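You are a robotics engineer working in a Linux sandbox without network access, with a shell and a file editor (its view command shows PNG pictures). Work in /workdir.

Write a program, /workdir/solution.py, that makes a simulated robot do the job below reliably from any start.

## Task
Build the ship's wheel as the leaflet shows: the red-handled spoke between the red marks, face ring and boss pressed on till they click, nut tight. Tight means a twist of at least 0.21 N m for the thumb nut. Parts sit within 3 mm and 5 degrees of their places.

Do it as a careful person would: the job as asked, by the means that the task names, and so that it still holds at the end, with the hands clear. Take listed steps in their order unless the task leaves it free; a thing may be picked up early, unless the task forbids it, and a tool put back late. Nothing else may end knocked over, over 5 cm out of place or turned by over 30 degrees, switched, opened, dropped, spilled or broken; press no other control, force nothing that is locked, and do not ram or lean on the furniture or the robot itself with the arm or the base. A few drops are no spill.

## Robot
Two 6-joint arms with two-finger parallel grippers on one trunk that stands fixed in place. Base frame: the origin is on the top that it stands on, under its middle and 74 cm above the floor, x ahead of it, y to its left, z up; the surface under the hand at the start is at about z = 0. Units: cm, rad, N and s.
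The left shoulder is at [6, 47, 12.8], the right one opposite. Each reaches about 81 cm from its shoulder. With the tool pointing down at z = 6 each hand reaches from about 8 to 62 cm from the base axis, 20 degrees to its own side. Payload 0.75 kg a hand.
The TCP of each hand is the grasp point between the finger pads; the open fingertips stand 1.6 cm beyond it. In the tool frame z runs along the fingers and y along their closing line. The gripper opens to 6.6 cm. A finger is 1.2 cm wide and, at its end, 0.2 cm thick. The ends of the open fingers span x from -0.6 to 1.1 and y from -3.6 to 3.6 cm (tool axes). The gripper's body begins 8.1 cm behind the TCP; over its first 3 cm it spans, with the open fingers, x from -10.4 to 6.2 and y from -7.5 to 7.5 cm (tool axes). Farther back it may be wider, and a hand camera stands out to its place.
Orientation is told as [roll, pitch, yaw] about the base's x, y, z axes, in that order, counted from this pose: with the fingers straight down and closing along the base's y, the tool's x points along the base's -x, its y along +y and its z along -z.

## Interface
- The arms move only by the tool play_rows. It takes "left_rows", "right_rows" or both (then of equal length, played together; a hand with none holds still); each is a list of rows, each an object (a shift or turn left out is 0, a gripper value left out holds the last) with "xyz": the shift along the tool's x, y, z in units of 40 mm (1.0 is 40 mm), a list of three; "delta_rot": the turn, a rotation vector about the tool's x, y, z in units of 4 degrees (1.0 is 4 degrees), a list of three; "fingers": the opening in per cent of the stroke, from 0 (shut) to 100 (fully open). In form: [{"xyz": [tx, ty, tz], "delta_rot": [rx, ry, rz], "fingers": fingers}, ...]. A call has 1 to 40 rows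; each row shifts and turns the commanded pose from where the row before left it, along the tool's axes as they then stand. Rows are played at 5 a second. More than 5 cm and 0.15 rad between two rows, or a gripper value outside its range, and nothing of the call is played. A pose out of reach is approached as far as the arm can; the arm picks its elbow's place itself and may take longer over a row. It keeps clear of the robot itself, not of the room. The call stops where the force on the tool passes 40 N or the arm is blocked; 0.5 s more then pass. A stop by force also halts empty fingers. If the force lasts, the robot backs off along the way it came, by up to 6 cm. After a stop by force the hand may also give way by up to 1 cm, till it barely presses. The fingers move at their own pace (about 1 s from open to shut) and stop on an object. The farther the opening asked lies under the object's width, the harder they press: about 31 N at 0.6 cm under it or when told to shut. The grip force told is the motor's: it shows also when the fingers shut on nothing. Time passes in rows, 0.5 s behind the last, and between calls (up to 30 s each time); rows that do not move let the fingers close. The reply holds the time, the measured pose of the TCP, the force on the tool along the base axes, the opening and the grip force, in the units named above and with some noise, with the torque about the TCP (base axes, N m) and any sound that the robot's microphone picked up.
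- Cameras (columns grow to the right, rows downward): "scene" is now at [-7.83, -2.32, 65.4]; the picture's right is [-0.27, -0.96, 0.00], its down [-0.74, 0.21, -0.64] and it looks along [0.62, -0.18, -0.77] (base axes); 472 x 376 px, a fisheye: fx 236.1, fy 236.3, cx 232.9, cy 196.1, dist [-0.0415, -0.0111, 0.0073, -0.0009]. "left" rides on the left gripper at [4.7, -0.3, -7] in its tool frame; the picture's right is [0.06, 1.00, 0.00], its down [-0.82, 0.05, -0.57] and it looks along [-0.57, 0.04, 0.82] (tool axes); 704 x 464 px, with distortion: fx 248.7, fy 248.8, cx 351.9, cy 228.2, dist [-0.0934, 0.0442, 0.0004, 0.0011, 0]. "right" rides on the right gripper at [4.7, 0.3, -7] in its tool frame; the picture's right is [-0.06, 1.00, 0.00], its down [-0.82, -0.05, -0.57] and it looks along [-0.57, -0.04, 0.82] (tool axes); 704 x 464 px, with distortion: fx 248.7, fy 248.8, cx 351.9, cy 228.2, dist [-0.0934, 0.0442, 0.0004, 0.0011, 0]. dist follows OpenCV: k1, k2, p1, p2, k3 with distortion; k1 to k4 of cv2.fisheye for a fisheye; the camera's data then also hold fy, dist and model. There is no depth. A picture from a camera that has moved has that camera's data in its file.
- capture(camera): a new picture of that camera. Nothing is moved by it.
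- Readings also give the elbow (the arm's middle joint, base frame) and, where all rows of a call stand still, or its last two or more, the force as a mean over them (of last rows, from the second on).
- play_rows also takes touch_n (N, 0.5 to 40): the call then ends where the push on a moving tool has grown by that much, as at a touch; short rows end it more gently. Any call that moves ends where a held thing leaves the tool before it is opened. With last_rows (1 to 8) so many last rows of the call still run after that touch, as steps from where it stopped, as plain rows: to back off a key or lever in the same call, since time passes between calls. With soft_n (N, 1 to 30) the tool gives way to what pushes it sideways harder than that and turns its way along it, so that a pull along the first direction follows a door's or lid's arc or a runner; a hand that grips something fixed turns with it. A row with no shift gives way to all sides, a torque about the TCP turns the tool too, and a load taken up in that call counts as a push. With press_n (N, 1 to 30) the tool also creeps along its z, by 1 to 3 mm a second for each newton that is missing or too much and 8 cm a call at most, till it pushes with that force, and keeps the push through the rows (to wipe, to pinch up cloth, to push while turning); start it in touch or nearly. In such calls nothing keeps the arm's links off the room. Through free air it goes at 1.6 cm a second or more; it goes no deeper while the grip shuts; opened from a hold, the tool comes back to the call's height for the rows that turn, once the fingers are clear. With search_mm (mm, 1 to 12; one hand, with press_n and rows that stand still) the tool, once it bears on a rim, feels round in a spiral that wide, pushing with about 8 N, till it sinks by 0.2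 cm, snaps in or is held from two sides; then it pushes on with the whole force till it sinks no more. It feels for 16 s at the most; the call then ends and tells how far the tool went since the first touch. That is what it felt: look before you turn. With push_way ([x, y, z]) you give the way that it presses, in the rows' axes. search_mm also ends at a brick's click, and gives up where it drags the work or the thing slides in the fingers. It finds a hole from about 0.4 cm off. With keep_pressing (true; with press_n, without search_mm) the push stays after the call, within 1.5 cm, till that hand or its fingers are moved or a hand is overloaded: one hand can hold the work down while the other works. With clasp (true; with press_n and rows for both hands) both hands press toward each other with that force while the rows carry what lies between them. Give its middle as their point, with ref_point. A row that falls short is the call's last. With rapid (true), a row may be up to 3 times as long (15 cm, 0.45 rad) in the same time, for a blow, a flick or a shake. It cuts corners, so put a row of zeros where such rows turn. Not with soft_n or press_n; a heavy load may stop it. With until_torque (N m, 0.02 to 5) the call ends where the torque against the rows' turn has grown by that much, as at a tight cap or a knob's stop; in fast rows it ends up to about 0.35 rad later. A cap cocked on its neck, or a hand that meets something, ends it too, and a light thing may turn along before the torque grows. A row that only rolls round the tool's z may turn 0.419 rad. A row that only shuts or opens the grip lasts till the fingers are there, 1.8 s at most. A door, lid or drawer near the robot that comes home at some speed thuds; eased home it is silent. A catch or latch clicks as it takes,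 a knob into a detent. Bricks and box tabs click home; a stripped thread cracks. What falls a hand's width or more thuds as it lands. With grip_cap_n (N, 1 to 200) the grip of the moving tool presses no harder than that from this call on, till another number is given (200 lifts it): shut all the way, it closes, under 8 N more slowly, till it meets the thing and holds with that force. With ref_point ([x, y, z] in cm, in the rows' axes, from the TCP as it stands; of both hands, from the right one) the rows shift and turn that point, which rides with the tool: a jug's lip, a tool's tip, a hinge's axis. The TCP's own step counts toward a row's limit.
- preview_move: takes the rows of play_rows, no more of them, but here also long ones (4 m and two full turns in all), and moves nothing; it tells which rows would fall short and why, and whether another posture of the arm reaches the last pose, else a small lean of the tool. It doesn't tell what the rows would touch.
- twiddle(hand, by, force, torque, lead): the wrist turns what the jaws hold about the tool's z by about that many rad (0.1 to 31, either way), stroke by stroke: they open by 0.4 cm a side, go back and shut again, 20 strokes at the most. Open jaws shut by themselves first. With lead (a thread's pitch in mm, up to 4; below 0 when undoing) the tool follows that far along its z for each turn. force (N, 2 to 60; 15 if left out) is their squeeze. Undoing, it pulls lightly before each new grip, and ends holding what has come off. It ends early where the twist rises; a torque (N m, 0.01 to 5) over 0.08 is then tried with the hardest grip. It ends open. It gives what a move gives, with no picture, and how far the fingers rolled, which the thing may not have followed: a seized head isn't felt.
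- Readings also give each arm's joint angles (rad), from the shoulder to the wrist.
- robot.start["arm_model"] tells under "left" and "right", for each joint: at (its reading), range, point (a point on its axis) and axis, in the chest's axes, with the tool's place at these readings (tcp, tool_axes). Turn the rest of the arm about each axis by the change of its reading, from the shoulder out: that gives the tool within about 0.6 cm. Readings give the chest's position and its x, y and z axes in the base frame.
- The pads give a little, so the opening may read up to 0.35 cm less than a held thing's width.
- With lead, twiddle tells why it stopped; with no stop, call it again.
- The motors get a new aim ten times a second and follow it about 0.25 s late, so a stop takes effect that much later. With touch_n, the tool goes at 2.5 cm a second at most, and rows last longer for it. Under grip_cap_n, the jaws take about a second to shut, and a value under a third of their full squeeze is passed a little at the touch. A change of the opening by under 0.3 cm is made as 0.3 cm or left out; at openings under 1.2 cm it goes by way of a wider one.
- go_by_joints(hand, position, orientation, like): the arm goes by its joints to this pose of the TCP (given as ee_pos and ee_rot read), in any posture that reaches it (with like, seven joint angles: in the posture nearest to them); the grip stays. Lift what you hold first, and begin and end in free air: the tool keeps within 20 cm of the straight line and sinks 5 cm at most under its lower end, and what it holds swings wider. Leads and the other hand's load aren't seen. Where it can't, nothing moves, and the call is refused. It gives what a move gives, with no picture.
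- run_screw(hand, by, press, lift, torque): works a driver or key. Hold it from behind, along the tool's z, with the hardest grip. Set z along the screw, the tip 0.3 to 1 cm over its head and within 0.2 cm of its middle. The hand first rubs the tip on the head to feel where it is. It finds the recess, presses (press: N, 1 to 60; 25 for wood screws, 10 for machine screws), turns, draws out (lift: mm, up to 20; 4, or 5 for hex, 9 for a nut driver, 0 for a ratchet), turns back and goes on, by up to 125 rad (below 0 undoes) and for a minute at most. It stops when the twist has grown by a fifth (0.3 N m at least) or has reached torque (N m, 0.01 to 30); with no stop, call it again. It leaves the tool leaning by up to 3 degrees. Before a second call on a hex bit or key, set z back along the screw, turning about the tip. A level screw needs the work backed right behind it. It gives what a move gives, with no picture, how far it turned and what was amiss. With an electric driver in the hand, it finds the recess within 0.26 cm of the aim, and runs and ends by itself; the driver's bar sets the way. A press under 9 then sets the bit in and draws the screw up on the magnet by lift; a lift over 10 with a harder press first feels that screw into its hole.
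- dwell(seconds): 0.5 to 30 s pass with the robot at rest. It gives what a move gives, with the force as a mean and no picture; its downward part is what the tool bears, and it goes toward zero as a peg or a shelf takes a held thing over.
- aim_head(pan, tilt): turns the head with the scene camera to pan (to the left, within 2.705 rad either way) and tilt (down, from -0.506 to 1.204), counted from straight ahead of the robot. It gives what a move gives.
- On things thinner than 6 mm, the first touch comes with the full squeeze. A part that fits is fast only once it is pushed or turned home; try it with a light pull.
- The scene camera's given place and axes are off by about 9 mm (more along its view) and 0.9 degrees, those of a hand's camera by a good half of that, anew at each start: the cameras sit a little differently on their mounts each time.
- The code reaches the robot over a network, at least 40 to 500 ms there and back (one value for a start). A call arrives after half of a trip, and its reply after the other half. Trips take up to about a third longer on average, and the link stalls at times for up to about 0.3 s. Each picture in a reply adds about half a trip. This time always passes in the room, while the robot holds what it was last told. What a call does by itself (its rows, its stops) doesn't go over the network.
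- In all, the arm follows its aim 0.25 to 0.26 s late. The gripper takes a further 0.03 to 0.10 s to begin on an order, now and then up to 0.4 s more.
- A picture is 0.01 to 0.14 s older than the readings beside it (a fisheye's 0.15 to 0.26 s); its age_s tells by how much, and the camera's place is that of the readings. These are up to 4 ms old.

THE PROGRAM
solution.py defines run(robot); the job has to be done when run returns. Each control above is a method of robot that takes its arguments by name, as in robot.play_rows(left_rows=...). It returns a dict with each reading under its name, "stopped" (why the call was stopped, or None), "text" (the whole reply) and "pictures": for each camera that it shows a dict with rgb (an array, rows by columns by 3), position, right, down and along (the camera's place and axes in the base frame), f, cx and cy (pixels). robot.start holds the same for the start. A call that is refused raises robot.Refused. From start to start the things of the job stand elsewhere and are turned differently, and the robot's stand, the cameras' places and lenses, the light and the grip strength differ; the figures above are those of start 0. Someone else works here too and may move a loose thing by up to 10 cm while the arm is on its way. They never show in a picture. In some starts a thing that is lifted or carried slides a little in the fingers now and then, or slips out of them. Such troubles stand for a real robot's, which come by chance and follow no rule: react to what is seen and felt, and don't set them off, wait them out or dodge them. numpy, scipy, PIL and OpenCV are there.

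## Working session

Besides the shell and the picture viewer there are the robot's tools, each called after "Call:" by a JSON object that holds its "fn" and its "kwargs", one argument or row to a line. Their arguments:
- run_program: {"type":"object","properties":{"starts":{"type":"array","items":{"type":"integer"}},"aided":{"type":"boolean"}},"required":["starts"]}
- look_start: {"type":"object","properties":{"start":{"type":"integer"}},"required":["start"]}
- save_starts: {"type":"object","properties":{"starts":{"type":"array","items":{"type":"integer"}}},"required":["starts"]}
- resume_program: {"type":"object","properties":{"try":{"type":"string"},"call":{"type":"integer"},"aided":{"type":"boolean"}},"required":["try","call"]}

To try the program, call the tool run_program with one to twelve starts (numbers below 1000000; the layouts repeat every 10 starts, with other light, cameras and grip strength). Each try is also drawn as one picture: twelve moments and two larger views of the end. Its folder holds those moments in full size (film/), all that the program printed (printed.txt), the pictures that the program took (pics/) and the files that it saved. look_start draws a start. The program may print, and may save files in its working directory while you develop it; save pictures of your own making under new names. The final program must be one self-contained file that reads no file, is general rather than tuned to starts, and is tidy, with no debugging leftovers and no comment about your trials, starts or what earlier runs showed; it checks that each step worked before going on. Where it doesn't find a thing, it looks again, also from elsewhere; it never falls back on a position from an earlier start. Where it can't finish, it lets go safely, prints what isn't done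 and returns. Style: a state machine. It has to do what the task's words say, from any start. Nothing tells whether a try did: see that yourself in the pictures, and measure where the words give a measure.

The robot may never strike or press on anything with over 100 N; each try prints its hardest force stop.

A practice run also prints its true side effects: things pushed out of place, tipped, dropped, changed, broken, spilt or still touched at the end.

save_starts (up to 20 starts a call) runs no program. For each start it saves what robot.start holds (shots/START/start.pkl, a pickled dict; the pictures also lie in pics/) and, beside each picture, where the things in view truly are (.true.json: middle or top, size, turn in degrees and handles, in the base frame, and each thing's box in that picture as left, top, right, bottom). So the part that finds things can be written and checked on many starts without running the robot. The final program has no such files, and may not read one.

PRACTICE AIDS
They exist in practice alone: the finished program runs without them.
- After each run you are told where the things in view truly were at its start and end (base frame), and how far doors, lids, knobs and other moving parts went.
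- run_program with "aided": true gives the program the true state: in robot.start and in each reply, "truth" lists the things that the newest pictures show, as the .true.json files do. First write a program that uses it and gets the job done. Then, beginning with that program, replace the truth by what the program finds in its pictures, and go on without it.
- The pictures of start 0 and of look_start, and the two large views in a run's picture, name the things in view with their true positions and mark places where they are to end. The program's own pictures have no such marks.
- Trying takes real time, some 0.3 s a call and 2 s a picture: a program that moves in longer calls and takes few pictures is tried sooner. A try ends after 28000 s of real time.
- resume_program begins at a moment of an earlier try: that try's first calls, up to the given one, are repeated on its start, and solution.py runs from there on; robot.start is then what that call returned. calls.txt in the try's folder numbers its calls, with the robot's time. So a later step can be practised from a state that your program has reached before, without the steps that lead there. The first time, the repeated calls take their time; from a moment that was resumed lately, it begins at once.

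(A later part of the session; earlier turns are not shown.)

View /workdir/tmp/m.png

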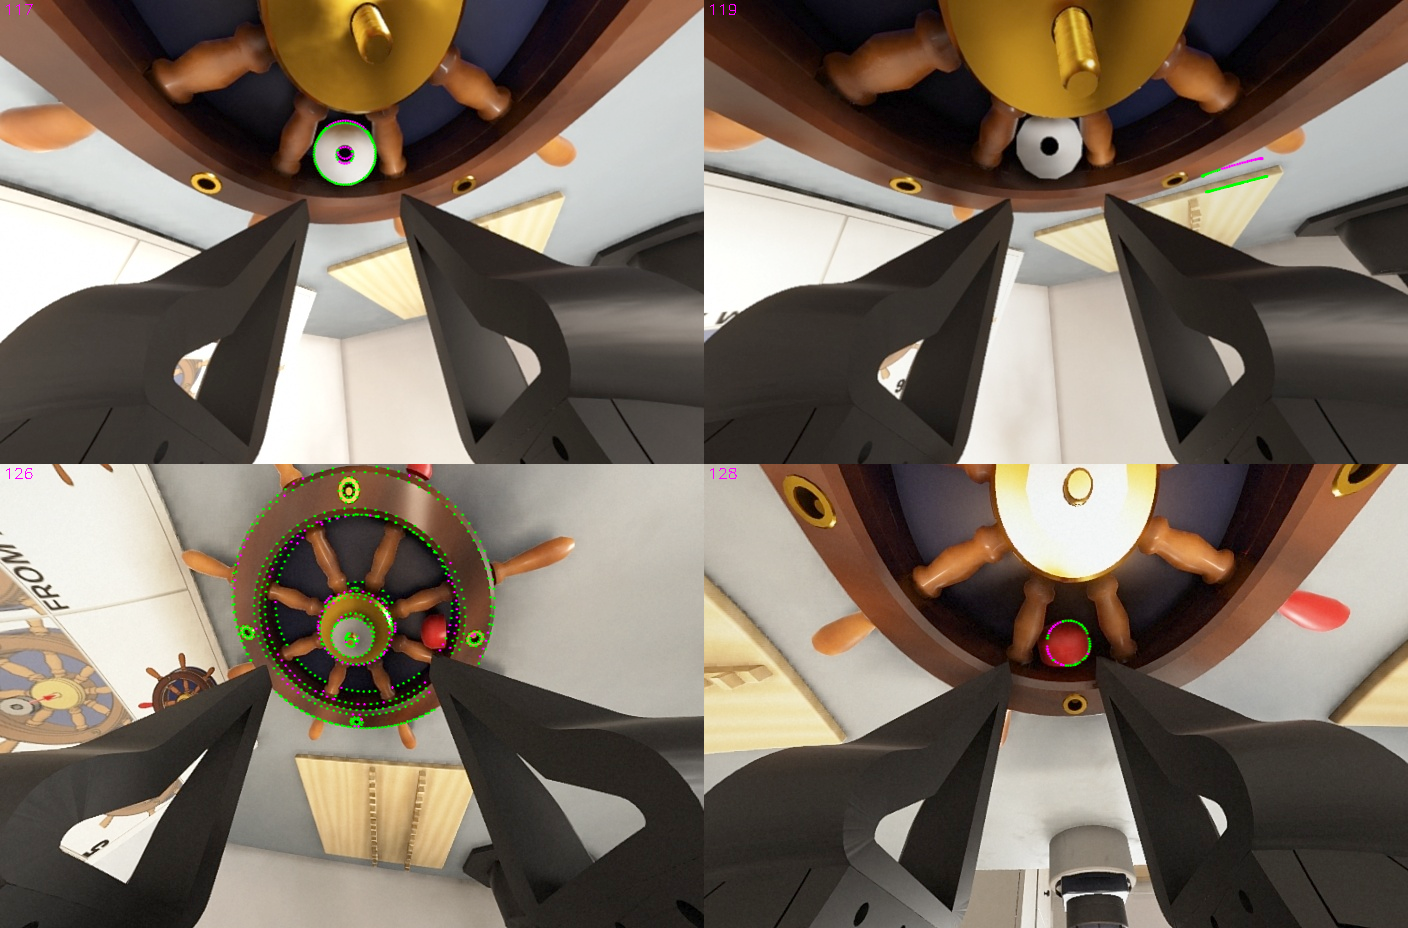

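```bash
cd /workdir && ls && wc -l src/*.py && cat build.py && cat src/f_job.py
```

```text
build.py
dev
pics
runs
shots
solution.py
src
start0
tmp
  130 src/a_geometry.py
  240 src/b_view.py
  152 src/c_models.py
  217 src/d_parts.py
  332 src/e_arm.py
  709 src/f_job.py
 1780 total
"""build.py [dev file ...]: with files, a practice build; without, the final one."""
import sys, glob, re
text = ''.join(open(f).read() for f in sorted(glob.glob('/workdir/src/*.py')))
if len(sys.argv) > 1:
    text += '\n\n' + open('/workdir/dev/debug.py').read()
    for f in sys.argv[1:]: text += '\n\n' + open('/workdir/dev/' + f).read()
else:
    text = ''.join(l for l in text.splitlines(True) if not l.rstrip().endswith('#DBG'))
    assert 'DEBUG' not in text
compile(text, 'solution.py', 'exec')
open('/workdir/solution.py', 'w').write(text)
print(len(text.splitlines()), 'lines')


# ---------------------------------------------------------------- the job

@dataclass(eq=False)
class Step:
    """One part and its place on the wheel, with how it is handled."""
    part: Part
    place: np.ndarray
    turns: np.ndarray       # turns about its z that leave the place the same
    rolls: tuple            # the same about its x
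    grasps: list            # (pose of the tool on the part, cost), each also for the turns
    width: float            # the opening at which it is held
    gape: float             # the opening around it
    hover: float            # the height over its place at which it is lined up
    rest: float             # the height over its place at which it rests before it is fastened
    play: tuple             # how far it shifts and turns in the fingers as a rule, along its own axes
    side: int               # the side on which it is looked for first
    setbacks: int = 0


def grasp_at(point, yaw, pitch=0.0):
    """The tool's pose with the low end of its fingertips on either side of a point."""
    axes = tool_axes(yaw, pitch)
    return pose(point - axes @ (max(0, -1.3 * pitch), 0, 1.6), axes)


def leaflet_steps():
    clock = np.arange(12) * PI / 6
    rolls = (0, 0.15, -0.15, 0.3, -0.3)
    spoke_grasps = [(pose(rotation=turn([roll, 0, 0])) @ grasp_at(-0.65 * UP, yaw, pitch), abs(pitch) + 0.05 * yaw)
                    for roll, yaw, pitch in product(rolls, (0, PI), rolls + (0.45, -0.45))]
    ring_grasps = [(grasp_at(EYELETS[0] * [1, 1, 0] + 0.05 * UP, yaw), 0) for yaw in (PI / 2, -PI / 2)]
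    disc_grasps, boss_grasps = ([(grasp_at(height * UP, 0, pitch), 2 * abs(pitch)) for pitch in (0, 0.2, -0.2, 0.4, -0.4)]
                                for height in (0.17, 0.6))
    spoke_play, disc_play = (0.3, 0.1, 0.05, 0.001, 0.05, 0.02), (0.15, 0.1, 0.1, 0.02, 0.03, 0.001)
    boss_play = (0.15, 0.03, 0.1, 0.001, 0.001, 0.001)
    spokes = [Step(SPOKE if k else RED_SPOKE, level(5.37 * heading(k * PI / 4) + 2.63 * UP, k * PI / 4), clock[:1],
                   rolls, spoke_grasps, 1.25, 3.2, 1.7, 0, spoke_play, 1) for k in range(8)]
    return spokes + [
        Step(RING, level(3.25 * UP, PI / 8), clock[::3], (0,), ring_grasps, 2.0, 4.4, 1.4, 0.25, Ring.DOUBT, -1),
        Step(PLATE, pose(3.28 * UP), clock, (0,), disc_grasps, 5.35, 6.6, 3.3, 0, disc_play, -1),
        Step(NUT, pose(4.27 * UP), clock, (0,), disc_grasps, 2.8, 4.8, 2.35, 0.75, disc_play, -1),
        Step(BOSS, pose(5.38 * UP), clock, (0,), boss_grasps, 2.45, 4.4, 1.25, 0.2, boss_play, -1)]


def strain(arm, goal):
    """How awkward a pose and the way down to it are; infinite where they can't be had."""
    low, high = arm.reach(goal), arm.reach(shifted(goal, 5 * UP))
    if low is None or high is None:
        return np.inf
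    crowding = max(arm.crowding(low), arm.crowding(arm.solve(arm.over(goal, 11))))
    far_ahead = max(0, carry(goal, Arm.BODY)[:, 0].max() - 46)
    cost = 2 * max(0, 0.85 - high[2]) + 0.03 * abs(low[5]) + 0.8 * crowding + 0.05 * far_ahead
    return cost if crowding < 2.5 else np.inf


def upright_grasps(arm, point):
    """Poses with the fingertips at a point, facing away from the shoulder and leaning ever more."""
    return [grasp_at(point, bearing(point - arm.shoulder), pitch) for pitch in (0, -0.2, 0.2, -0.4)]


def easiest(arm, goals, way=(0, 0, 0)):
    """The least awkward of some poses, also once shifted that way; the first ones are preferred. None if none will do."""
    costs = [max(strain(arm, goal), strain(arm, shifted(goal, way))) + 0.1 * rank for rank, goal in enumerate(goals)]
    return goals[np.argmin(costs)] if np.isfinite(min(costs)) else None


def viewpoint(arm, target, distance, yaw, slant=0.34):
    """A pose in which the hand's camera sees a target, at that slant from the fingers' direction; or None."""
    away = unit((target - arm.shoulder) * [1, 1, 0])
    for lean in (0, 0.15, -0.15, 0.3, -0.3, 0.45, 0.6):
        axes = turn(np.cross(away, UP) * lean) @ tool_axes(yaw, slant - 0.09)
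        goal = pose(target - axes @ (distance * turn([0, -slant, 0]) @ UP + arm.mount[:3, 3]), axes)
        joints = arm.reach(goal)
        if joints is not None and arm.crowding(joints) < 0.5 and carry(goal, Arm.BODY)[:, 0].max() < 54:
            return goal
    return None


def park(arm):
    if arm.tool[1, 3] * arm.sign < 28 or arm.tool[2, 3] < 16:
        arm.travel(pose((29, 34 * arm.sign, 20), tool_axes(0)), 16)


class Job:
    """The state machine. Each state is a method that returns the next one; trouble in any of them leads to recover."""
    PATIENCE = 12
    LOOKOUTS = np.array([(x, y, 2.0) for x in (33, 43, 22) for y in (36, -36, 12, -12)])
    TIGHT, WRIST_FRICTION, SWING = 0.21, 0.08, 2.2

    def __init__(self, robot):
        self.robot = robot
        self.arms = Arm(robot, "right"), Arm(robot, "left")
        self.arm, self.uncalibrated = self.arms[0], list(self.arms)
        self.steps, self.done = leaflet_steps(), []
        self.wheel_at, self.wheel_home, self.slides = dict.fromkeys(self.arms, pose()), None, 0
        self.trouble = self.failed = None
        self.take_up_step()

    def take_up_step(self):
        self.wheel = Wheel([(step.part.shape, step.place) for step in self.done])
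        self.hint = self.lying = self.origin = self.grasp = self.picked_at = self.held = self.place = None
        self.tried, self.plans, self.goes, self.twist = [], 0, 0, 0
        self.handled = self.astray = self.pressed = False
        for arm in self.arms:
            arm.heard = ""

    @property
    def step(self):
        return self.steps[0]

    @property
    def part(self):
        return self.step.part

    @property
    def other(self):
        return self.arms[self.arm is self.arms[0]]

    @property
    def fast(self):
        """Whether the part has clicked home or has been tightened."""
        clicked = any(sound in arm.heard for arm in self.arms for sound in ("snap", "click"))
        return self.twist > self.TIGHT or (clicked and self.part in (RING, BOSS))

    @property
    def holding(self):
        return self.held is not None and 0.55 * self.step.width < self.arm.opening < self.step.width + 0.5

    def run(self):
        state = self.find_wheel
        while state:
            if DEBUG: DEBUG.state(self, state)  #DBG
            try:
                state = state()
            except (Trouble, self.robot.Refused) as trouble:
                print(f"Setback with the {self.part.name}: {trouble}.")
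                if DEBUG: DEBUG.trouble(self, trouble)  #DBG
                self.trouble, self.failed = trouble, state
                self.step.setbacks += 1
                state = self.recover if self.step.setbacks < self.PATIENCE else self.give_up

    def use(self, arm):
        self.arm = arm
        park(self.other)

    # The wheel

    def find_wheel(self):
        picture = self.robot.start["pictures"]["scene"]
        if self.trouble:
            for arm in self.arms:
                park(arm)
            self.robot.aim_head(pan=(0, 0.35, -0.35)[self.step.setbacks % 3], tilt=0.95)
            picture = self.robot.capture(camera="scene")["pictures"]["scene"]
        middle = self.wheel.sweep(View(picture), (28, 0), 30, 0, 1)[0][:3, 3]
        self.note_wheel(self.arm, level(middle, bearing(self.wheel_at[self.arm][:, 0])))
        if self.wheel_home is None:
            self.wheel_home = middle
        return self.calibrate if self.uncalibrated else self.survey

    def note_wheel(self, arm, frame):
        """The arms' calibrations differ a little, so each keeps the wheel's pose as it saw it, until the wheel moves."""
        change = offset(self.wheel_at[arm], frame)
        moved_away = norm(change[:2]) > 3.5 or abs(change[5]) > 0.15
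        self.wheel_at.update(dict.fromkeys(self.arms if moved_away else [arm], frame))

    def calibrate(self):
        """Calibrates one arm: its camera by its fingers, then its joints by the wheel as seen from several sides."""
        arm = self.uncalibrated[0]
        self.use(arm)
        park(arm)
        views, openings = [], []
        for opening in (2.5, Arm.STROKE):
            arm.set_opening(opening)
            views.insert(0, arm.look())
            openings.insert(0, arm.opening)
        if arm.calibrate_mount(views, openings) < 0.6:
            arm.travel(pose((30, (10 + 3 * self.step.setbacks) * arm.sign, 20), tool_axes(0)), 16)
            raise Trouble("the fingers can't be made out")
        sightings, yaw_seen, arm.offsets = [], None, np.zeros(6)
        for yaw, distance in ((0, 26), (-1.5, 20), (-2.4, 16), (0.1, 14), (1.2, 18)):
            middle = self.wheel_at[arm][:3, 3]
            goal = viewpoint(arm, middle + 3 * UP, distance, yaw * arm.sign)
            if goal is not None:
                arm.travel(goal, 14)
                view = arm.look()
                fit = self.wheel.find(view, middle, yaw_seen)
                if fit.good():
                    sightings.append((view.joints, inv(view.pose) @ fit.pose))
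                    if not arm.calibrate_joints(sightings):
                        raise WheelLost("the sightings of the wheel don't agree")
                    self.note_wheel(arm, arm.tool @ arm.mount @ sightings[-1][1])
                    yaw_seen = bearing(self.wheel_at[arm][:, 0])
                if DEBUG: DEBUG.log("sighting", arm.side, fit.quality, self.wheel_at[arm][:3, 3])  #DBG
        if len(sightings) < 3:
            self.uncalibrated.reverse()
            raise WheelLost("the wheel can't be made out")
        self.uncalibrated.remove(arm)
        return self.make_room

    def make_room(self):
        """A wheel that has been shifted is slid back by its stud to where it lay, so that the handles have room."""
        arm = self.arm
        way = (self.wheel_home - self.wheel_at[arm][:3, 3]) * [1, 1, 0]
        if norm(way) > 4 and self.slides < 2 and len(self.done) <= 8 and not self.handled:
            stud = carry(self.wheel_at[arm], 4.5 * UP)
            goal = easiest(arm, upright_grasps(arm, stud), way)
            if goal is not None:
                self.slides += 1
                arm.set_opening(3.5)
                arm.travel(shifted(goal, 4 * UP))
                self.sight_wheel(arm, arm.look())
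                arm.move(shifted(goal, carry(self.wheel_at[arm], 4.5 * UP) - stud), step=1.2)
                arm.set_opening(0)
                if not 0.35 < arm.opening < 1.1:
                    raise WheelLost("the wheel's stud is not in the fingers")
                arm.move(shifted(arm.tool, way), step=1.2)
                self.note_wheel(arm, shifted(self.wheel_at[arm], way))
                arm.ease()
                arm.set_opening(3.5)
                return self.survey
        return self.calibrate if self.uncalibrated else self.find_part

    def sight_wheel(self, arm, view):
        before = self.wheel_at[arm]
        fit = self.wheel.follow(view, before)
        if not fit.good(0.6, 80):
            fit = max(fit, self.wheel.find(view, before[:3, 3], bearing(before[:, 0])), key=Fit.merit)
        if DEBUG: DEBUG.log("wheel", fit.quality, fit.count, DEBUG.mm(offset(before, fit.pose)), DEBUG.brief(self.wheel))  #DBG
        if not fit.good(0.5, 80) or tilt(fit.pose) > 0.1:
            raise WheelLost("the wheel is not where it was")
        self.note_wheel(arm, fit.pose)

    def seen_in_place(self, step, arm, view):
        """Whether a view shows a part in its place or, as long as it isn't fastened, resting just over it."""
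        place = self.wheel_at[arm] @ step.place
        rest = step.rest if step is self.step and not self.fast else 0
        guesses = [shifted(place, height * UP) for height in sorted({0, rest / 2, rest})]
        fit = max(step.part.fit(view, guesses, 4),
                  *(fit_outline(view, step.part.shape, guess, np.repeat([0.03, 0.002], 3), (3, 2, 2)) for guess in guesses),
                  key=Fit.merit)
        miss = offset(place, fit.pose)
        if DEBUG: DEBUG.log("in place?", step.part.name, fit.quality, fit.count, DEBUG.mm(miss), DEBUG.brief(step.part, step))  #DBG
        return (step.part.confirms(view, fit) and norm(miss[:2]) < 0.25 and -0.7 < miss[2] < rest + 0.35
                and norm(miss[3:]) < (0.03 if step.part is RING else 0.06))

    def ring_astray(self, view):
        """Whether the ring lies across the wheel, off its pins. It then hides the wheel and has to be taken off."""
        place = self.wheel_at[self.arm] @ self.step.place
        fits = RING.find_all(view, place[:3, 3], 22, lambda frame: norm((frame - place)[:3, 3]) < 22)
        if not fits:
            return False
        frame = max(fits, key=Fit.merit).pose
        miss, self.hint = offset(place, frame), frame[:3, 3]
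        if DEBUG: DEBUG.log("astray?", DEBUG.mm(miss), DEBUG.brief(RING))  #DBG
        return norm(miss[:2]) > 0.6 or norm([*miss[3:5], wrap(miss[5], PI / 2)]) > 0.06

    def survey(self):
        """Looks the wheel over. Spokes that have left their slots are taken up again."""
        arm = self.arm
        self.use(arm)
        arm.set_opening(Arm.STROKE)
        unseen, placed = [] if len(self.done) > 8 or self.fast else list(self.done), self.fast
        for yaw, distance in ((0, 22), (-1.6, 20), (1.2, 20), (-2.6, 20)):
            goal = viewpoint(arm, self.wheel_at[arm][:3, 3] + 3 * UP, distance, yaw * arm.sign)
            if goal is not None:
                arm.travel(goal, 14)
                view = arm.look()
                self.astray = self.part is RING and self.handled and not placed and self.ring_astray(view)
                if self.astray:
                    return self.find_part
                self.sight_wheel(arm, view)
                unseen = [step for step in unseen if not self.seen_in_place(step, arm, view)]
                placed = placed or (self.handled and self.seen_in_place(self.step, arm, view))
                if not unseen and (placed or yaw or not self.handled):
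                    break
        if unseen:
            self.done = [step for step in self.done if step not in unseen]
            self.steps = unseen + self.steps
            self.take_up_step()
            self.hint, self.handled = (self.wheel_at[arm] @ self.step.place)[:3, 3], True
< truncated lines 313-402 >
...)
            if DEBUG: DEBUG.log("  about", [(round(float(f.quality), 2), f.pose[:3, 3].round(1).tolist()) for f in fits[:6]])  #DBG
        fits = [one for one in fits if one.good(0.68 - 0.03 * self.step.setbacks)]
        if not fits or self.plans > 4:
            raise PartLost("it is not where it was")
        self.note_lying(max(fits, key=lambda one: one.merit() * (1.05 if one is fit else 1)).pose)
        change = offset(before, self.lying)
        return norm(change[:3]) < 3 and norm(change[3:]) < 0.12

    def over_grasp(self):
        return lifted(shifted(self.lying @ self.grasp, 4 * UP), 7.5)

    def approach(self):
        arm = self.arm
        if self.part is RING:
            goal = viewpoint(arm, self.lying[:3, 3], 21, bearing(-(self.lying @ self.grasp)[:, 0]))
            if goal is not None:
                arm.travel(goal)
                if not self.sight_lying():
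                    return self.plan_grasp
        arm.travel(self.over_grasp())
        cramped = self.obstruction(arm, self.lying @ self.grasp, self.step.gape)
        arm.set_opening(self.step.width + 1 if cramped else self.step.gape)
        for _ in range(4):
            if not self.sight_lying():
                return self.plan_grasp
            miss = difference(self.over_grasp(), arm.tool)
            if norm(miss[:2]) < 0.3 and abs(miss[2]) < 1 and norm(miss[3:]) < 0.04:
                break
            arm.move(self.over_grasp())
        return self.grip

    def grip(self):
        arm, goal = self.arm, self.lying @ self.grasp
        self.handled = True
        arm.settle(shifted(goal, 1.9 * UP), 0.2)
        arm.move(goal, step=0.7)
        arm.ease()
        if difference(arm.tool, goal)[2] > 0.4:
            raise Trouble("something is in the way of the fingers")
        arm.set_opening(0)
        self.picked_at, self.held, self.goes = arm.tool, inv(arm.tool) @ self.lying, 0
        self.held[1, 3] = inv(self.grasp)[1, 3]
        if self.origin is None:
            self.origin = self.lying
        if DEBUG: DEBUG.log("gripped", arm.opening, DEBUG.mm(offset(inv(self.grasp), self.held)))  #DBG
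        self.feel_held()
        arm.move(shifted(arm.tool, 2.8 * UP))
        self.feel_held()
        return self.set_aside if self.astray else self.carry

    def feel_held(self):
        if not self.holding:
            raise Trouble("it is not in the fingers")

    # Putting it on the wheel

    def goal(self, height):
        """The tool's pose for the held part to be that high over its place."""
        return self.wheel_at[self.arm] @ shifted(self.place, height * UP) @ inv(self.held)

    def watch_from_the_side(self, arm):
        axes = turn([-0.5 * arm.sign, 0, 0]) @ tool_axes(0, 0.25)
        eye = self.wheel_at[arm][:3, 3] + 4 * UP - 24 * axes @ [-0.3, 0, 0.95]
        arm.set_opening(Arm.STROKE)
        arm.travel(pose(eye - axes @ arm.mount[:3, 3], axes), 16)

    def carry(self):
        arm = self.arm
        if self.part is RING and not self.goes:
            self.watch_from_the_side(self.other)
            self.sight_wheel(self.other, self.other.look())
        self.place, self.goes = self.best_place(arm, inv(self.held), arm.tool, {})[1], self.goes + 1
        arm.travel(self.goal(5))
        return self.line_up

    def measure(self, least=0.45):
        """Sees the held part and the wheel in one picture; gives the part's offset from its place."""
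        arm = self.arm
        self.feel_held()
        view = arm.look()
        if self.part is RING:
            eye = self.other
            view = eye.look()
            fit = RING.fit(view, [self.wheel_at[eye] @ inv(self.wheel_at[arm]) @ arm.tool @ self.held], 0)
        else:
            eye = arm
            fit = self.part.in_fingers(view, arm.tool, self.held, self.grasp, self.step.play)
        if DEBUG: DEBUG.log("held", fit.quality, fit.count, DEBUG.mm(offset(inv(self.grasp), inv(arm.tool) @ self.wheel_at[arm] @ inv(self.wheel_at[eye]) @ fit.pose)))  #DBG
        if not fit.good(least):
            raise Trouble("it can't be made out in the fingers")
        self.sight_wheel(eye, view.without(self.part.shape, fit.pose))
        on_wheel = inv(self.wheel_at[eye]) @ fit.pose
        self.held = inv(arm.tool) @ self.wheel_at[arm] @ on_wheel
        miss = difference(on_wheel, self.place)
        if self.part not in (RING, SPOKE, RED_SPOKE):
            self.place, miss[5] = self.place @ level((0, 0, 0), miss[5]), 0
        if DEBUG: DEBUG.log("  off", DEBUG.mm(miss), DEBUG.brief(self.part, self.step))  #DBG
        return miss

    def line_up(self):
        arm, hover = self.arm, self.step.hover
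        miss = self.measure()
        if norm(miss[:2]) > 2.5:
            raise Trouble("its place has moved")
        if norm(miss[:2]) > 0.8:
            arm.move(self.goal(miss[2]))
        for round_ in range(10):
            arm.move(self.goal(hover))
            miss, slack = self.measure(), 1 + 0.15 * round_
            if (norm(miss[:2]) < 0.08 * slack and abs(miss[2] - hover) < 0.25 * slack
                    and norm([*miss[3:5], 2 * miss[5]]) < 0.02 * slack):
                return self.lower
        raise Trouble("it can't be lined up")

    def lower(self):
        arm, rest = self.arm, self.step.rest
        for height in (self.step.hover - 1.2, rest)[self.part is not PLATE:]:
            arm.move(self.goal(height - 0.15), step=0.9)
            miss = self.measure(0.3)
            if miss[2] > height + 0.2:
                arm.push(4)
                miss = self.measure(0.3)
            if miss[2] > height + 0.3 or norm(miss[:2]) > 0.3:
                raise Trouble("it has caught on something")
        return self.press_held_boss if self.part is BOSS else self.release

    def release(self):
        arm = self.arm
        self.held = None
        arm.ease()
        arm.set_opening(min(self.step.width + 1.5, Arm.STROKE))
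        arm.move(shifted(arm.tool, 4 * UP))
        return self.check

    def check(self):
        eye = self.other if self.part is RING else self.arm
        view = eye.look()
        self.hint = (self.wheel_at[eye] @ self.step.place)[:3, 3]
        self.sight_wheel(eye, view.without(self.part.shape, self.wheel_at[eye] @ self.step.place))
        if not self.seen_in_place(self.step, eye, view) and not self.fast:
            raise Trouble("it isn't seen in its place")
        return self.fasten

    # Fastening it

    def fasten(self):
        ways = {RING: self.press_ring, NUT: self.screw_nut, BOSS: self.find_part if self.pressed else self.press_loose_boss}
        if self.part in ways and not self.fast:
            return ways[self.part]
        if len(self.steps) == 1:
            return self.finish
        self.done.append(self.steps.pop(0))
        self.take_up_step()
        if self.part is RING:
            self.arm = self.other
            return self.survey
        return self.find_part

    @staticmethod
    def set_down_on(arm, goal):
        arm.set_opening(0)
        arm.travel(shifted(goal, 1.2 * UP))
        arm.move(shifted(goal, -0.1 * UP), step=0.7)

    def press(self, arms, forces):
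        """Pushes harder and harder, up to one stage beyond the click."""
        for force in forces:
            clicked = self.fast
            play({arm: arm.rows_to_push(force, 5) + STILL for arm in arms})
            if DEBUG: DEBUG.log("press", force, self.fast, [(arm.tool[:3, 3], arm.reply[arm.side + "_ft_force"]) for arm in arms])  #DBG
            if clicked:
                break
        play({arm: arm.rows_to_push(0, 5) for arm in arms})

    def press_ring(self):
        """Both hands press on the ring, opposite each other, so that it goes down level."""
        across = heading(PI / 2 + (0, 0.35, -0.35)[self.step.setbacks % 3])
        for arm in (self.arm, self.other):
            outward = arm.sign * across
            spot = self.wheel_at[arm][:3, 3] + 8.5 * outward + 4.7 * UP
            leaning = pose(spot, turn(0.2 * np.cross(UP, outward)))
            self.set_down_on(arm, leaning @ grasp_at(0 * UP, bearing(across) - PI / 2))
        self.press(self.arms, (10, 16, 22, 28))
        for arm in self.arms:
            arm.rise(10.5)
        if not self.fast:
            raise Trouble("it doesn't click")
        self.watch_from_the_side(self.other)
        return self.check

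    def press_held_boss(self):
        self.press([self.arm], (6, 11, 16))
        self.pressed = False
        return self.release

    def press_loose_boss(self):
        """Out of the fingers the boss can right itself on the stud; their shut tips press it home."""
        arm, self.pressed = self.arm, True
        top = carry(self.wheel_at[arm] @ self.step.place, (BOSS_SHAPE.height + self.step.rest) * UP)
        goal = easiest(arm, upright_grasps(arm, top))
        if goal is None:
            raise Trouble("it is out of reach")
        self.set_down_on(arm, goal)
        self.press([arm], (8, 14, 20, 26))
        arm.rise(11.5)
        if not self.fast:
            raise Trouble("it doesn't click")
        return self.check

    def around_nut(self, height):
        """The upright tool around the nut at that height over its seat, with the wrist wound back for a stroke."""
        nut = carry(self.wheel_at[self.arm] @ self.step.place, height * UP)
        return grasp_at(nut + 0.27 * UP, bearing(nut - self.arm.shoulder) + self.SWING)

    def sight_nut(self, height):
        """The height over its seat of the nut on the stud."""
        arm = self.arm
        view = arm.look()
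        self.sight_wheel(arm, view.without(NUT_SHAPE, self.wheel_at[arm] @ shifted(self.step.place, height * UP)))
        seat = self.wheel_at[arm] @ self.step.place
        fit = max((fit_outline(view, NUT_SHAPE, shifted(seat, start * UP), (0.03, 0.03, 1, 0.005, 0.005, 0.001))
                   for start in (height, 0.1, 0.7)), key=Fit.merit)
        if DEBUG: DEBUG.log("nut", fit.quality, DEBUG.mm(offset(seat, fit.pose)), DEBUG.brief(NUT))  #DBG
        if not fit.good(0.5):
            raise Trouble("it isn't seen on the stud")
        return offset(seat, fit.pose)[2]

    def screw_nut(self):
        """Runs the nut down stroke by stroke with the nearer arm, and tightens it."""
        self.use(min(self.arms, key=lambda arm: norm(self.wheel_at[arm][:3, 3] - arm.shoulder) - 3 * (arm is self.arm)))
        arm, heights, twists = self.arm, [self.step.rest], []
        arm.set_opening(self.step.gape)
        arm.travel(shifted(self.around_nut(heights[-1]), 2 * UP))
        while len(twists) < 3 and self.twist < self.TIGHT + 0.07:
            heights.append(self.sight_nut(heights[-1]))
            if len(heights) > 22 or (len(heights) > 6 and heights[-1] > max(0.1, heights[-6] - 0.12)):
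                raise Trouble("it doesn't run down the thread")
            arm.settle(self.around_nut(heights[-1]), 0.1)
            arm.set_opening(0)
            if abs(arm.opening - self.step.width) > 0.35:
                raise Trouble("it is not in the fingers")
            start = arm.joints[5]
            play({arm: arm.rows_to_push(4, 3)})
            stroke = arm.rows_to_roll(2 * self.SWING, 0.3 if heights[-1] > 0.25 else 0.14)
            if play({arm: stroke}, until_torque=0.12) and heights[-1] < 0.25:
                twists.append(self.tighten())
                self.twist = max(twists)
            arm.ease()
            arm.set_opening(self.step.gape)
            if len(twists) < 3 and self.twist < self.TIGHT + 0.07:
                play({arm: arm.rows_to_roll(-abs(arm.joints[5] - start), 0.35) + STILL})
        arm.move(shifted(arm.tool, 4 * UP))
        if not self.fast:
            raise Trouble("it doesn't get tight")
        return self.check

    def tighten(self):
        """Creeps on with the nut, pressing the wheel onto the table so that it stays; gives the greatest twist."""
        arm, twist = self.arm, 0
        height = arm.tool[2, 3]
        arm.push(10)
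        for _ in range(13):
            play({arm: arm.rows_to_roll(0.04, 0.03) + STILL})
            if DEBUG: DEBUG.log("creep", arm.tool[2, 3] - height, arm.opening, arm.reply[arm.side + "_ft_force"], arm.reply[arm.side + "_moment"])  #DBG
            if arm.tool[2, 3] < height - 0.3:
                break
            twist = max(twist, arm.reply[arm.side + "_moment"][2] - self.WRIST_FRICTION)
            if twist > self.TIGHT + 0.07:
                break
        return twist

    # After trouble, and the end

    def put_back(self):
        """Sets the held part down where it lay at first or, failing that, where it was last taken from."""
        arm = self.arm
        if self.part is RING:
            park(self.other)
        goal = easiest(arm, [self.origin @ level((0, 0, 0), angle) @ inv(self.held) for angle in self.step.turns])
        goal = self.picked_at if goal is None else goal
        arm.travel(shifted(goal, 2 * UP))
        arm.move(goal, step=0.7)
        self.hint, self.handled, self.astray = (goal @ self.held)[:3, 3], False, False

    def set_aside(self):
        self.put_back()
        self.free_hands()
        return self.survey

    def free_hands(self):
        """Lets go where the hands are and lifts them."""
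        self.held = None
        for arm in (self.arm, self.other):
            arm.ease()
            if arm is self.arm and arm.opening < self.step.gape - 0.3:
                arm.set_opening(self.step.gape)
            arm.rise(11.5)

    def recover(self):
        """A part that is still held gets further goes and is then put back. Else the hands let go and look anew."""
        if isinstance(self.trouble, PartLost):
            return self.find_part
        self.arm.ease()
        if self.holding and not self.fast:
            if self.goes < 3 and not self.astray and not isinstance(self.trouble, WheelLost):
                return self.carry
            if self.failed != self.recover:
                self.put_back()
        elif self.held is not None:
            self.hint = (self.arm.tool @ self.held)[:3, 3] * [1, 1, 0] + 2 * UP
        self.free_hands()
        return self.find_wheel if self.uncalibrated or isinstance(self.trouble, WheelLost) else self.survey

    def withdraw(self):
        for arm in (self.arm, self.other):
            try:
                park(arm)
            except (Trouble, self.robot.Refused) as trouble:
                print(f"The {arm.side} hand stays where it is: {trouble}.")

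    def give_up(self):
        for action in (self.put_back, self.free_hands)[not self.holding or self.fast:]:
            try:
                action()
            except (Trouble, self.robot.Refused) as trouble:
                print(f"While letting go: {trouble}.")
        self.withdraw()
        print("Not done: " + ", ".join(step.part.name for step in self.steps) + ".")

    def finish(self):
        self.withdraw()
        print("The wheel is built.")


def run(robot):
    Job(robot).run()
```

```bash
cd /workdir && sed -n 305,410p src/f_job.py
```

```text
            if fits:
                self.note_lying(max(fits, key=lambda fit: fit.merit() / (1 + len(self.tries_at(fit.pose)))).pose)
                self.plans = 0
                return self.plan_grasp
        raise Trouble("it can't be found")

    def tries_at(self, frame):
        """The tool's axes in the tries that have failed with the part lying there."""
        return [axes for spot, axes in self.tried if norm((spot - frame[:3, 3])[:2]) < 2]

    def to_be_had(self, frame):
        """Whether a part that was seen lies on the table and is none of those in the wheel."""
        built_in = any(self.part.overlap(self.wheel_at[self.arm] @ step.place, frame)
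                       for step in self.done if step.part.shape is self.part.shape)
        return frame[0, 3] < 52 and abs(frame[1, 3]) < 62 and not built_in

    def note_lying(self, frame):
        self.lying = frame if tilt(frame) > 0.06 else levelled(frame)
        self.hint = frame[:3, 3]

    def best_place(self, arm, grasp, start, known):
        """The cost and the turn of the place to which a grasp brings the part best; known keeps strains for reuse."""
        options = []
        for angle, roll in product(self.step.turns, self.step.rolls):
            place = self.step.place @ pose(rotation=turn_z(angle) @ turn([roll, 0, 0]))
            there = self.wheel_at[arm] @ place @ grasp
            key = (there.round(2) + 0.0).tobytes()
            if key not in known:
                known[key] = strain(arm, there) + 3 * abs(there[2, 1]) - 0.1 * (self.part is RING) * there[1, 3] * arm.sign
            options.append((known[key] + 0.03 * abs(wrap(bearing(there[:, 0]) - bearing(start[:, 0]))), place))
        return min(options, key=lambda option: option[0])

    def obstruction(self, arm, tool, opening):
        """The share of the open fingers that the wheel would be in the way of."""
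        return self.wheel.shape.filled(carry(inv(self.wheel_at[arm]) @ tool, finger_points(opening))).mean()

    def plan_grasp(self):
        """Chooses the arm and the grasp that serve both for taking and for placing; one that has failed costs more."""
        for arm in (self.arm, self.other):
            lying, known = self.wheel_at[arm] @ inv(self.wheel_at[self.arm]) @ self.lying, {}
            options = []
            for turned in (lying @ level((0, 0, 0), angle) for angle in self.step.turns):
                for grasp, cost in self.step.grasps:
                    start = turned @ grasp
                    cost += strain(arm, start) + 4 * abs(start[2, 1])
                    cost += 0.7 * sum(norm(axes - start[:3, :3]) < 0.8 for axes in self.tries_at(lying))
                    cost += 30 * self.obstruction(arm, start, self.step.width + 1)
                    if np.isfinite(cost):
                        options.append((cost + self.best_place(arm, grasp, start, known)[0], turned, grasp))
            cost, turned, grasp = min(options, key=lambda option: option[0], default=(np.inf, None, None))
            if np.isfinite(cost):
                self.use(arm)
                self.lying, self.grasp, self.plans = turned, grasp, self.plans + 1
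                if DEBUG: DEBUG.log("grasp", arm.side, cost, (turned @ grasp)[:3, 2], tilt(lying))  #DBG
                return self.approach
        raise PartLost("it is out of reach")

    def sight_lying(self):
        """Brings the pose of the part to be taken up to date; tells whether the grasp as planned still suits it."""
        view, part, before = self.arm.look(), self.part, self.lying
        if part is RING and norm(view.eye - before[:3, 3]) < 19:
            fit = fit_outline(view, RING_SHAPE, before, (0.2, 0.2, 0.1, 0.002, 0.002, 0.005), (3, 2, 2))
        else:
            fit = part.locate(view, before, 24)
        if DEBUG: DEBUG.log("lying", fit.quality, fit.count, fit.pose[:3, 3], DEBUG.mm(offset(self.lying, fit.pose)))  #DBG
        unmoved = fit.good(0.75) and norm((fit.pose - before)[:3, 3]) < 1.2
        fits = [fit] if (unmoved or part.confirms(view, fit)) and self.to_be_had(fit.pose) else []
        if not fits or not fit.good(0.7):
            fits += part.find_all(view, before[:3, 3], 12, self.to_be_had)
            if DEBUG: DEBUG.log("  about", [(round(float(f.quality), 2), f.pose[:3, 3].round(1).tolist()) for f in fits[:6]])  #DBG
        fits = [one for one in fits if one.good(0.68 - 0.03 * self.step.setbacks)]
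        if not fits or self.plans > 4:
            raise PartLost("it is not where it was")
        self.note_lying(max(fits, key=lambda one: one.merit() * (1.05 if one is fit else 1)).pose)
        change = offset(before, self.lying)
        return norm(change[:3]) < 3 and norm(change[3:]) < 0.12

    def over_grasp(self):
        return lifted(shifted(self.lying @ self.grasp, 4 * UP), 7.5)

    def approach(self):
        arm = self.arm
        if self.part is RING:
            goal = viewpoint(arm, self.lying[:3, 3], 21, bearing(-(self.lying @ self.grasp)[:, 0]))
            if goal is not None:
                arm.travel(goal)
                if not self.sight_lying():
                    return self.plan_grasp
        arm.travel(self.over_grasp())
        cramped = self.obstruction(arm, self.lying @ self.grasp, self.step.gape)
        arm.set_opening(self.step.width + 1 if cramped else self.step.gape)
        for _ in range(4):
            if not self.sight_lying():
                return self.plan_grasp
            miss = difference(self.over_grasp(), arm.tool)
            if norm(miss[:2]) < 0.3 and abs(miss[2]) < 1 and norm(miss[3:]) < 0.04:
                break
            arm.move(self.over_grasp())
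        return self.grip

    def grip(self):
        arm, goal = self.arm, self.lying @ self.grasp
        self.handled = True
        arm.settle(shifted(goal, 1.9 * UP), 0.2)
        arm.move(goal, step=0.7)
        arm.ease()
```

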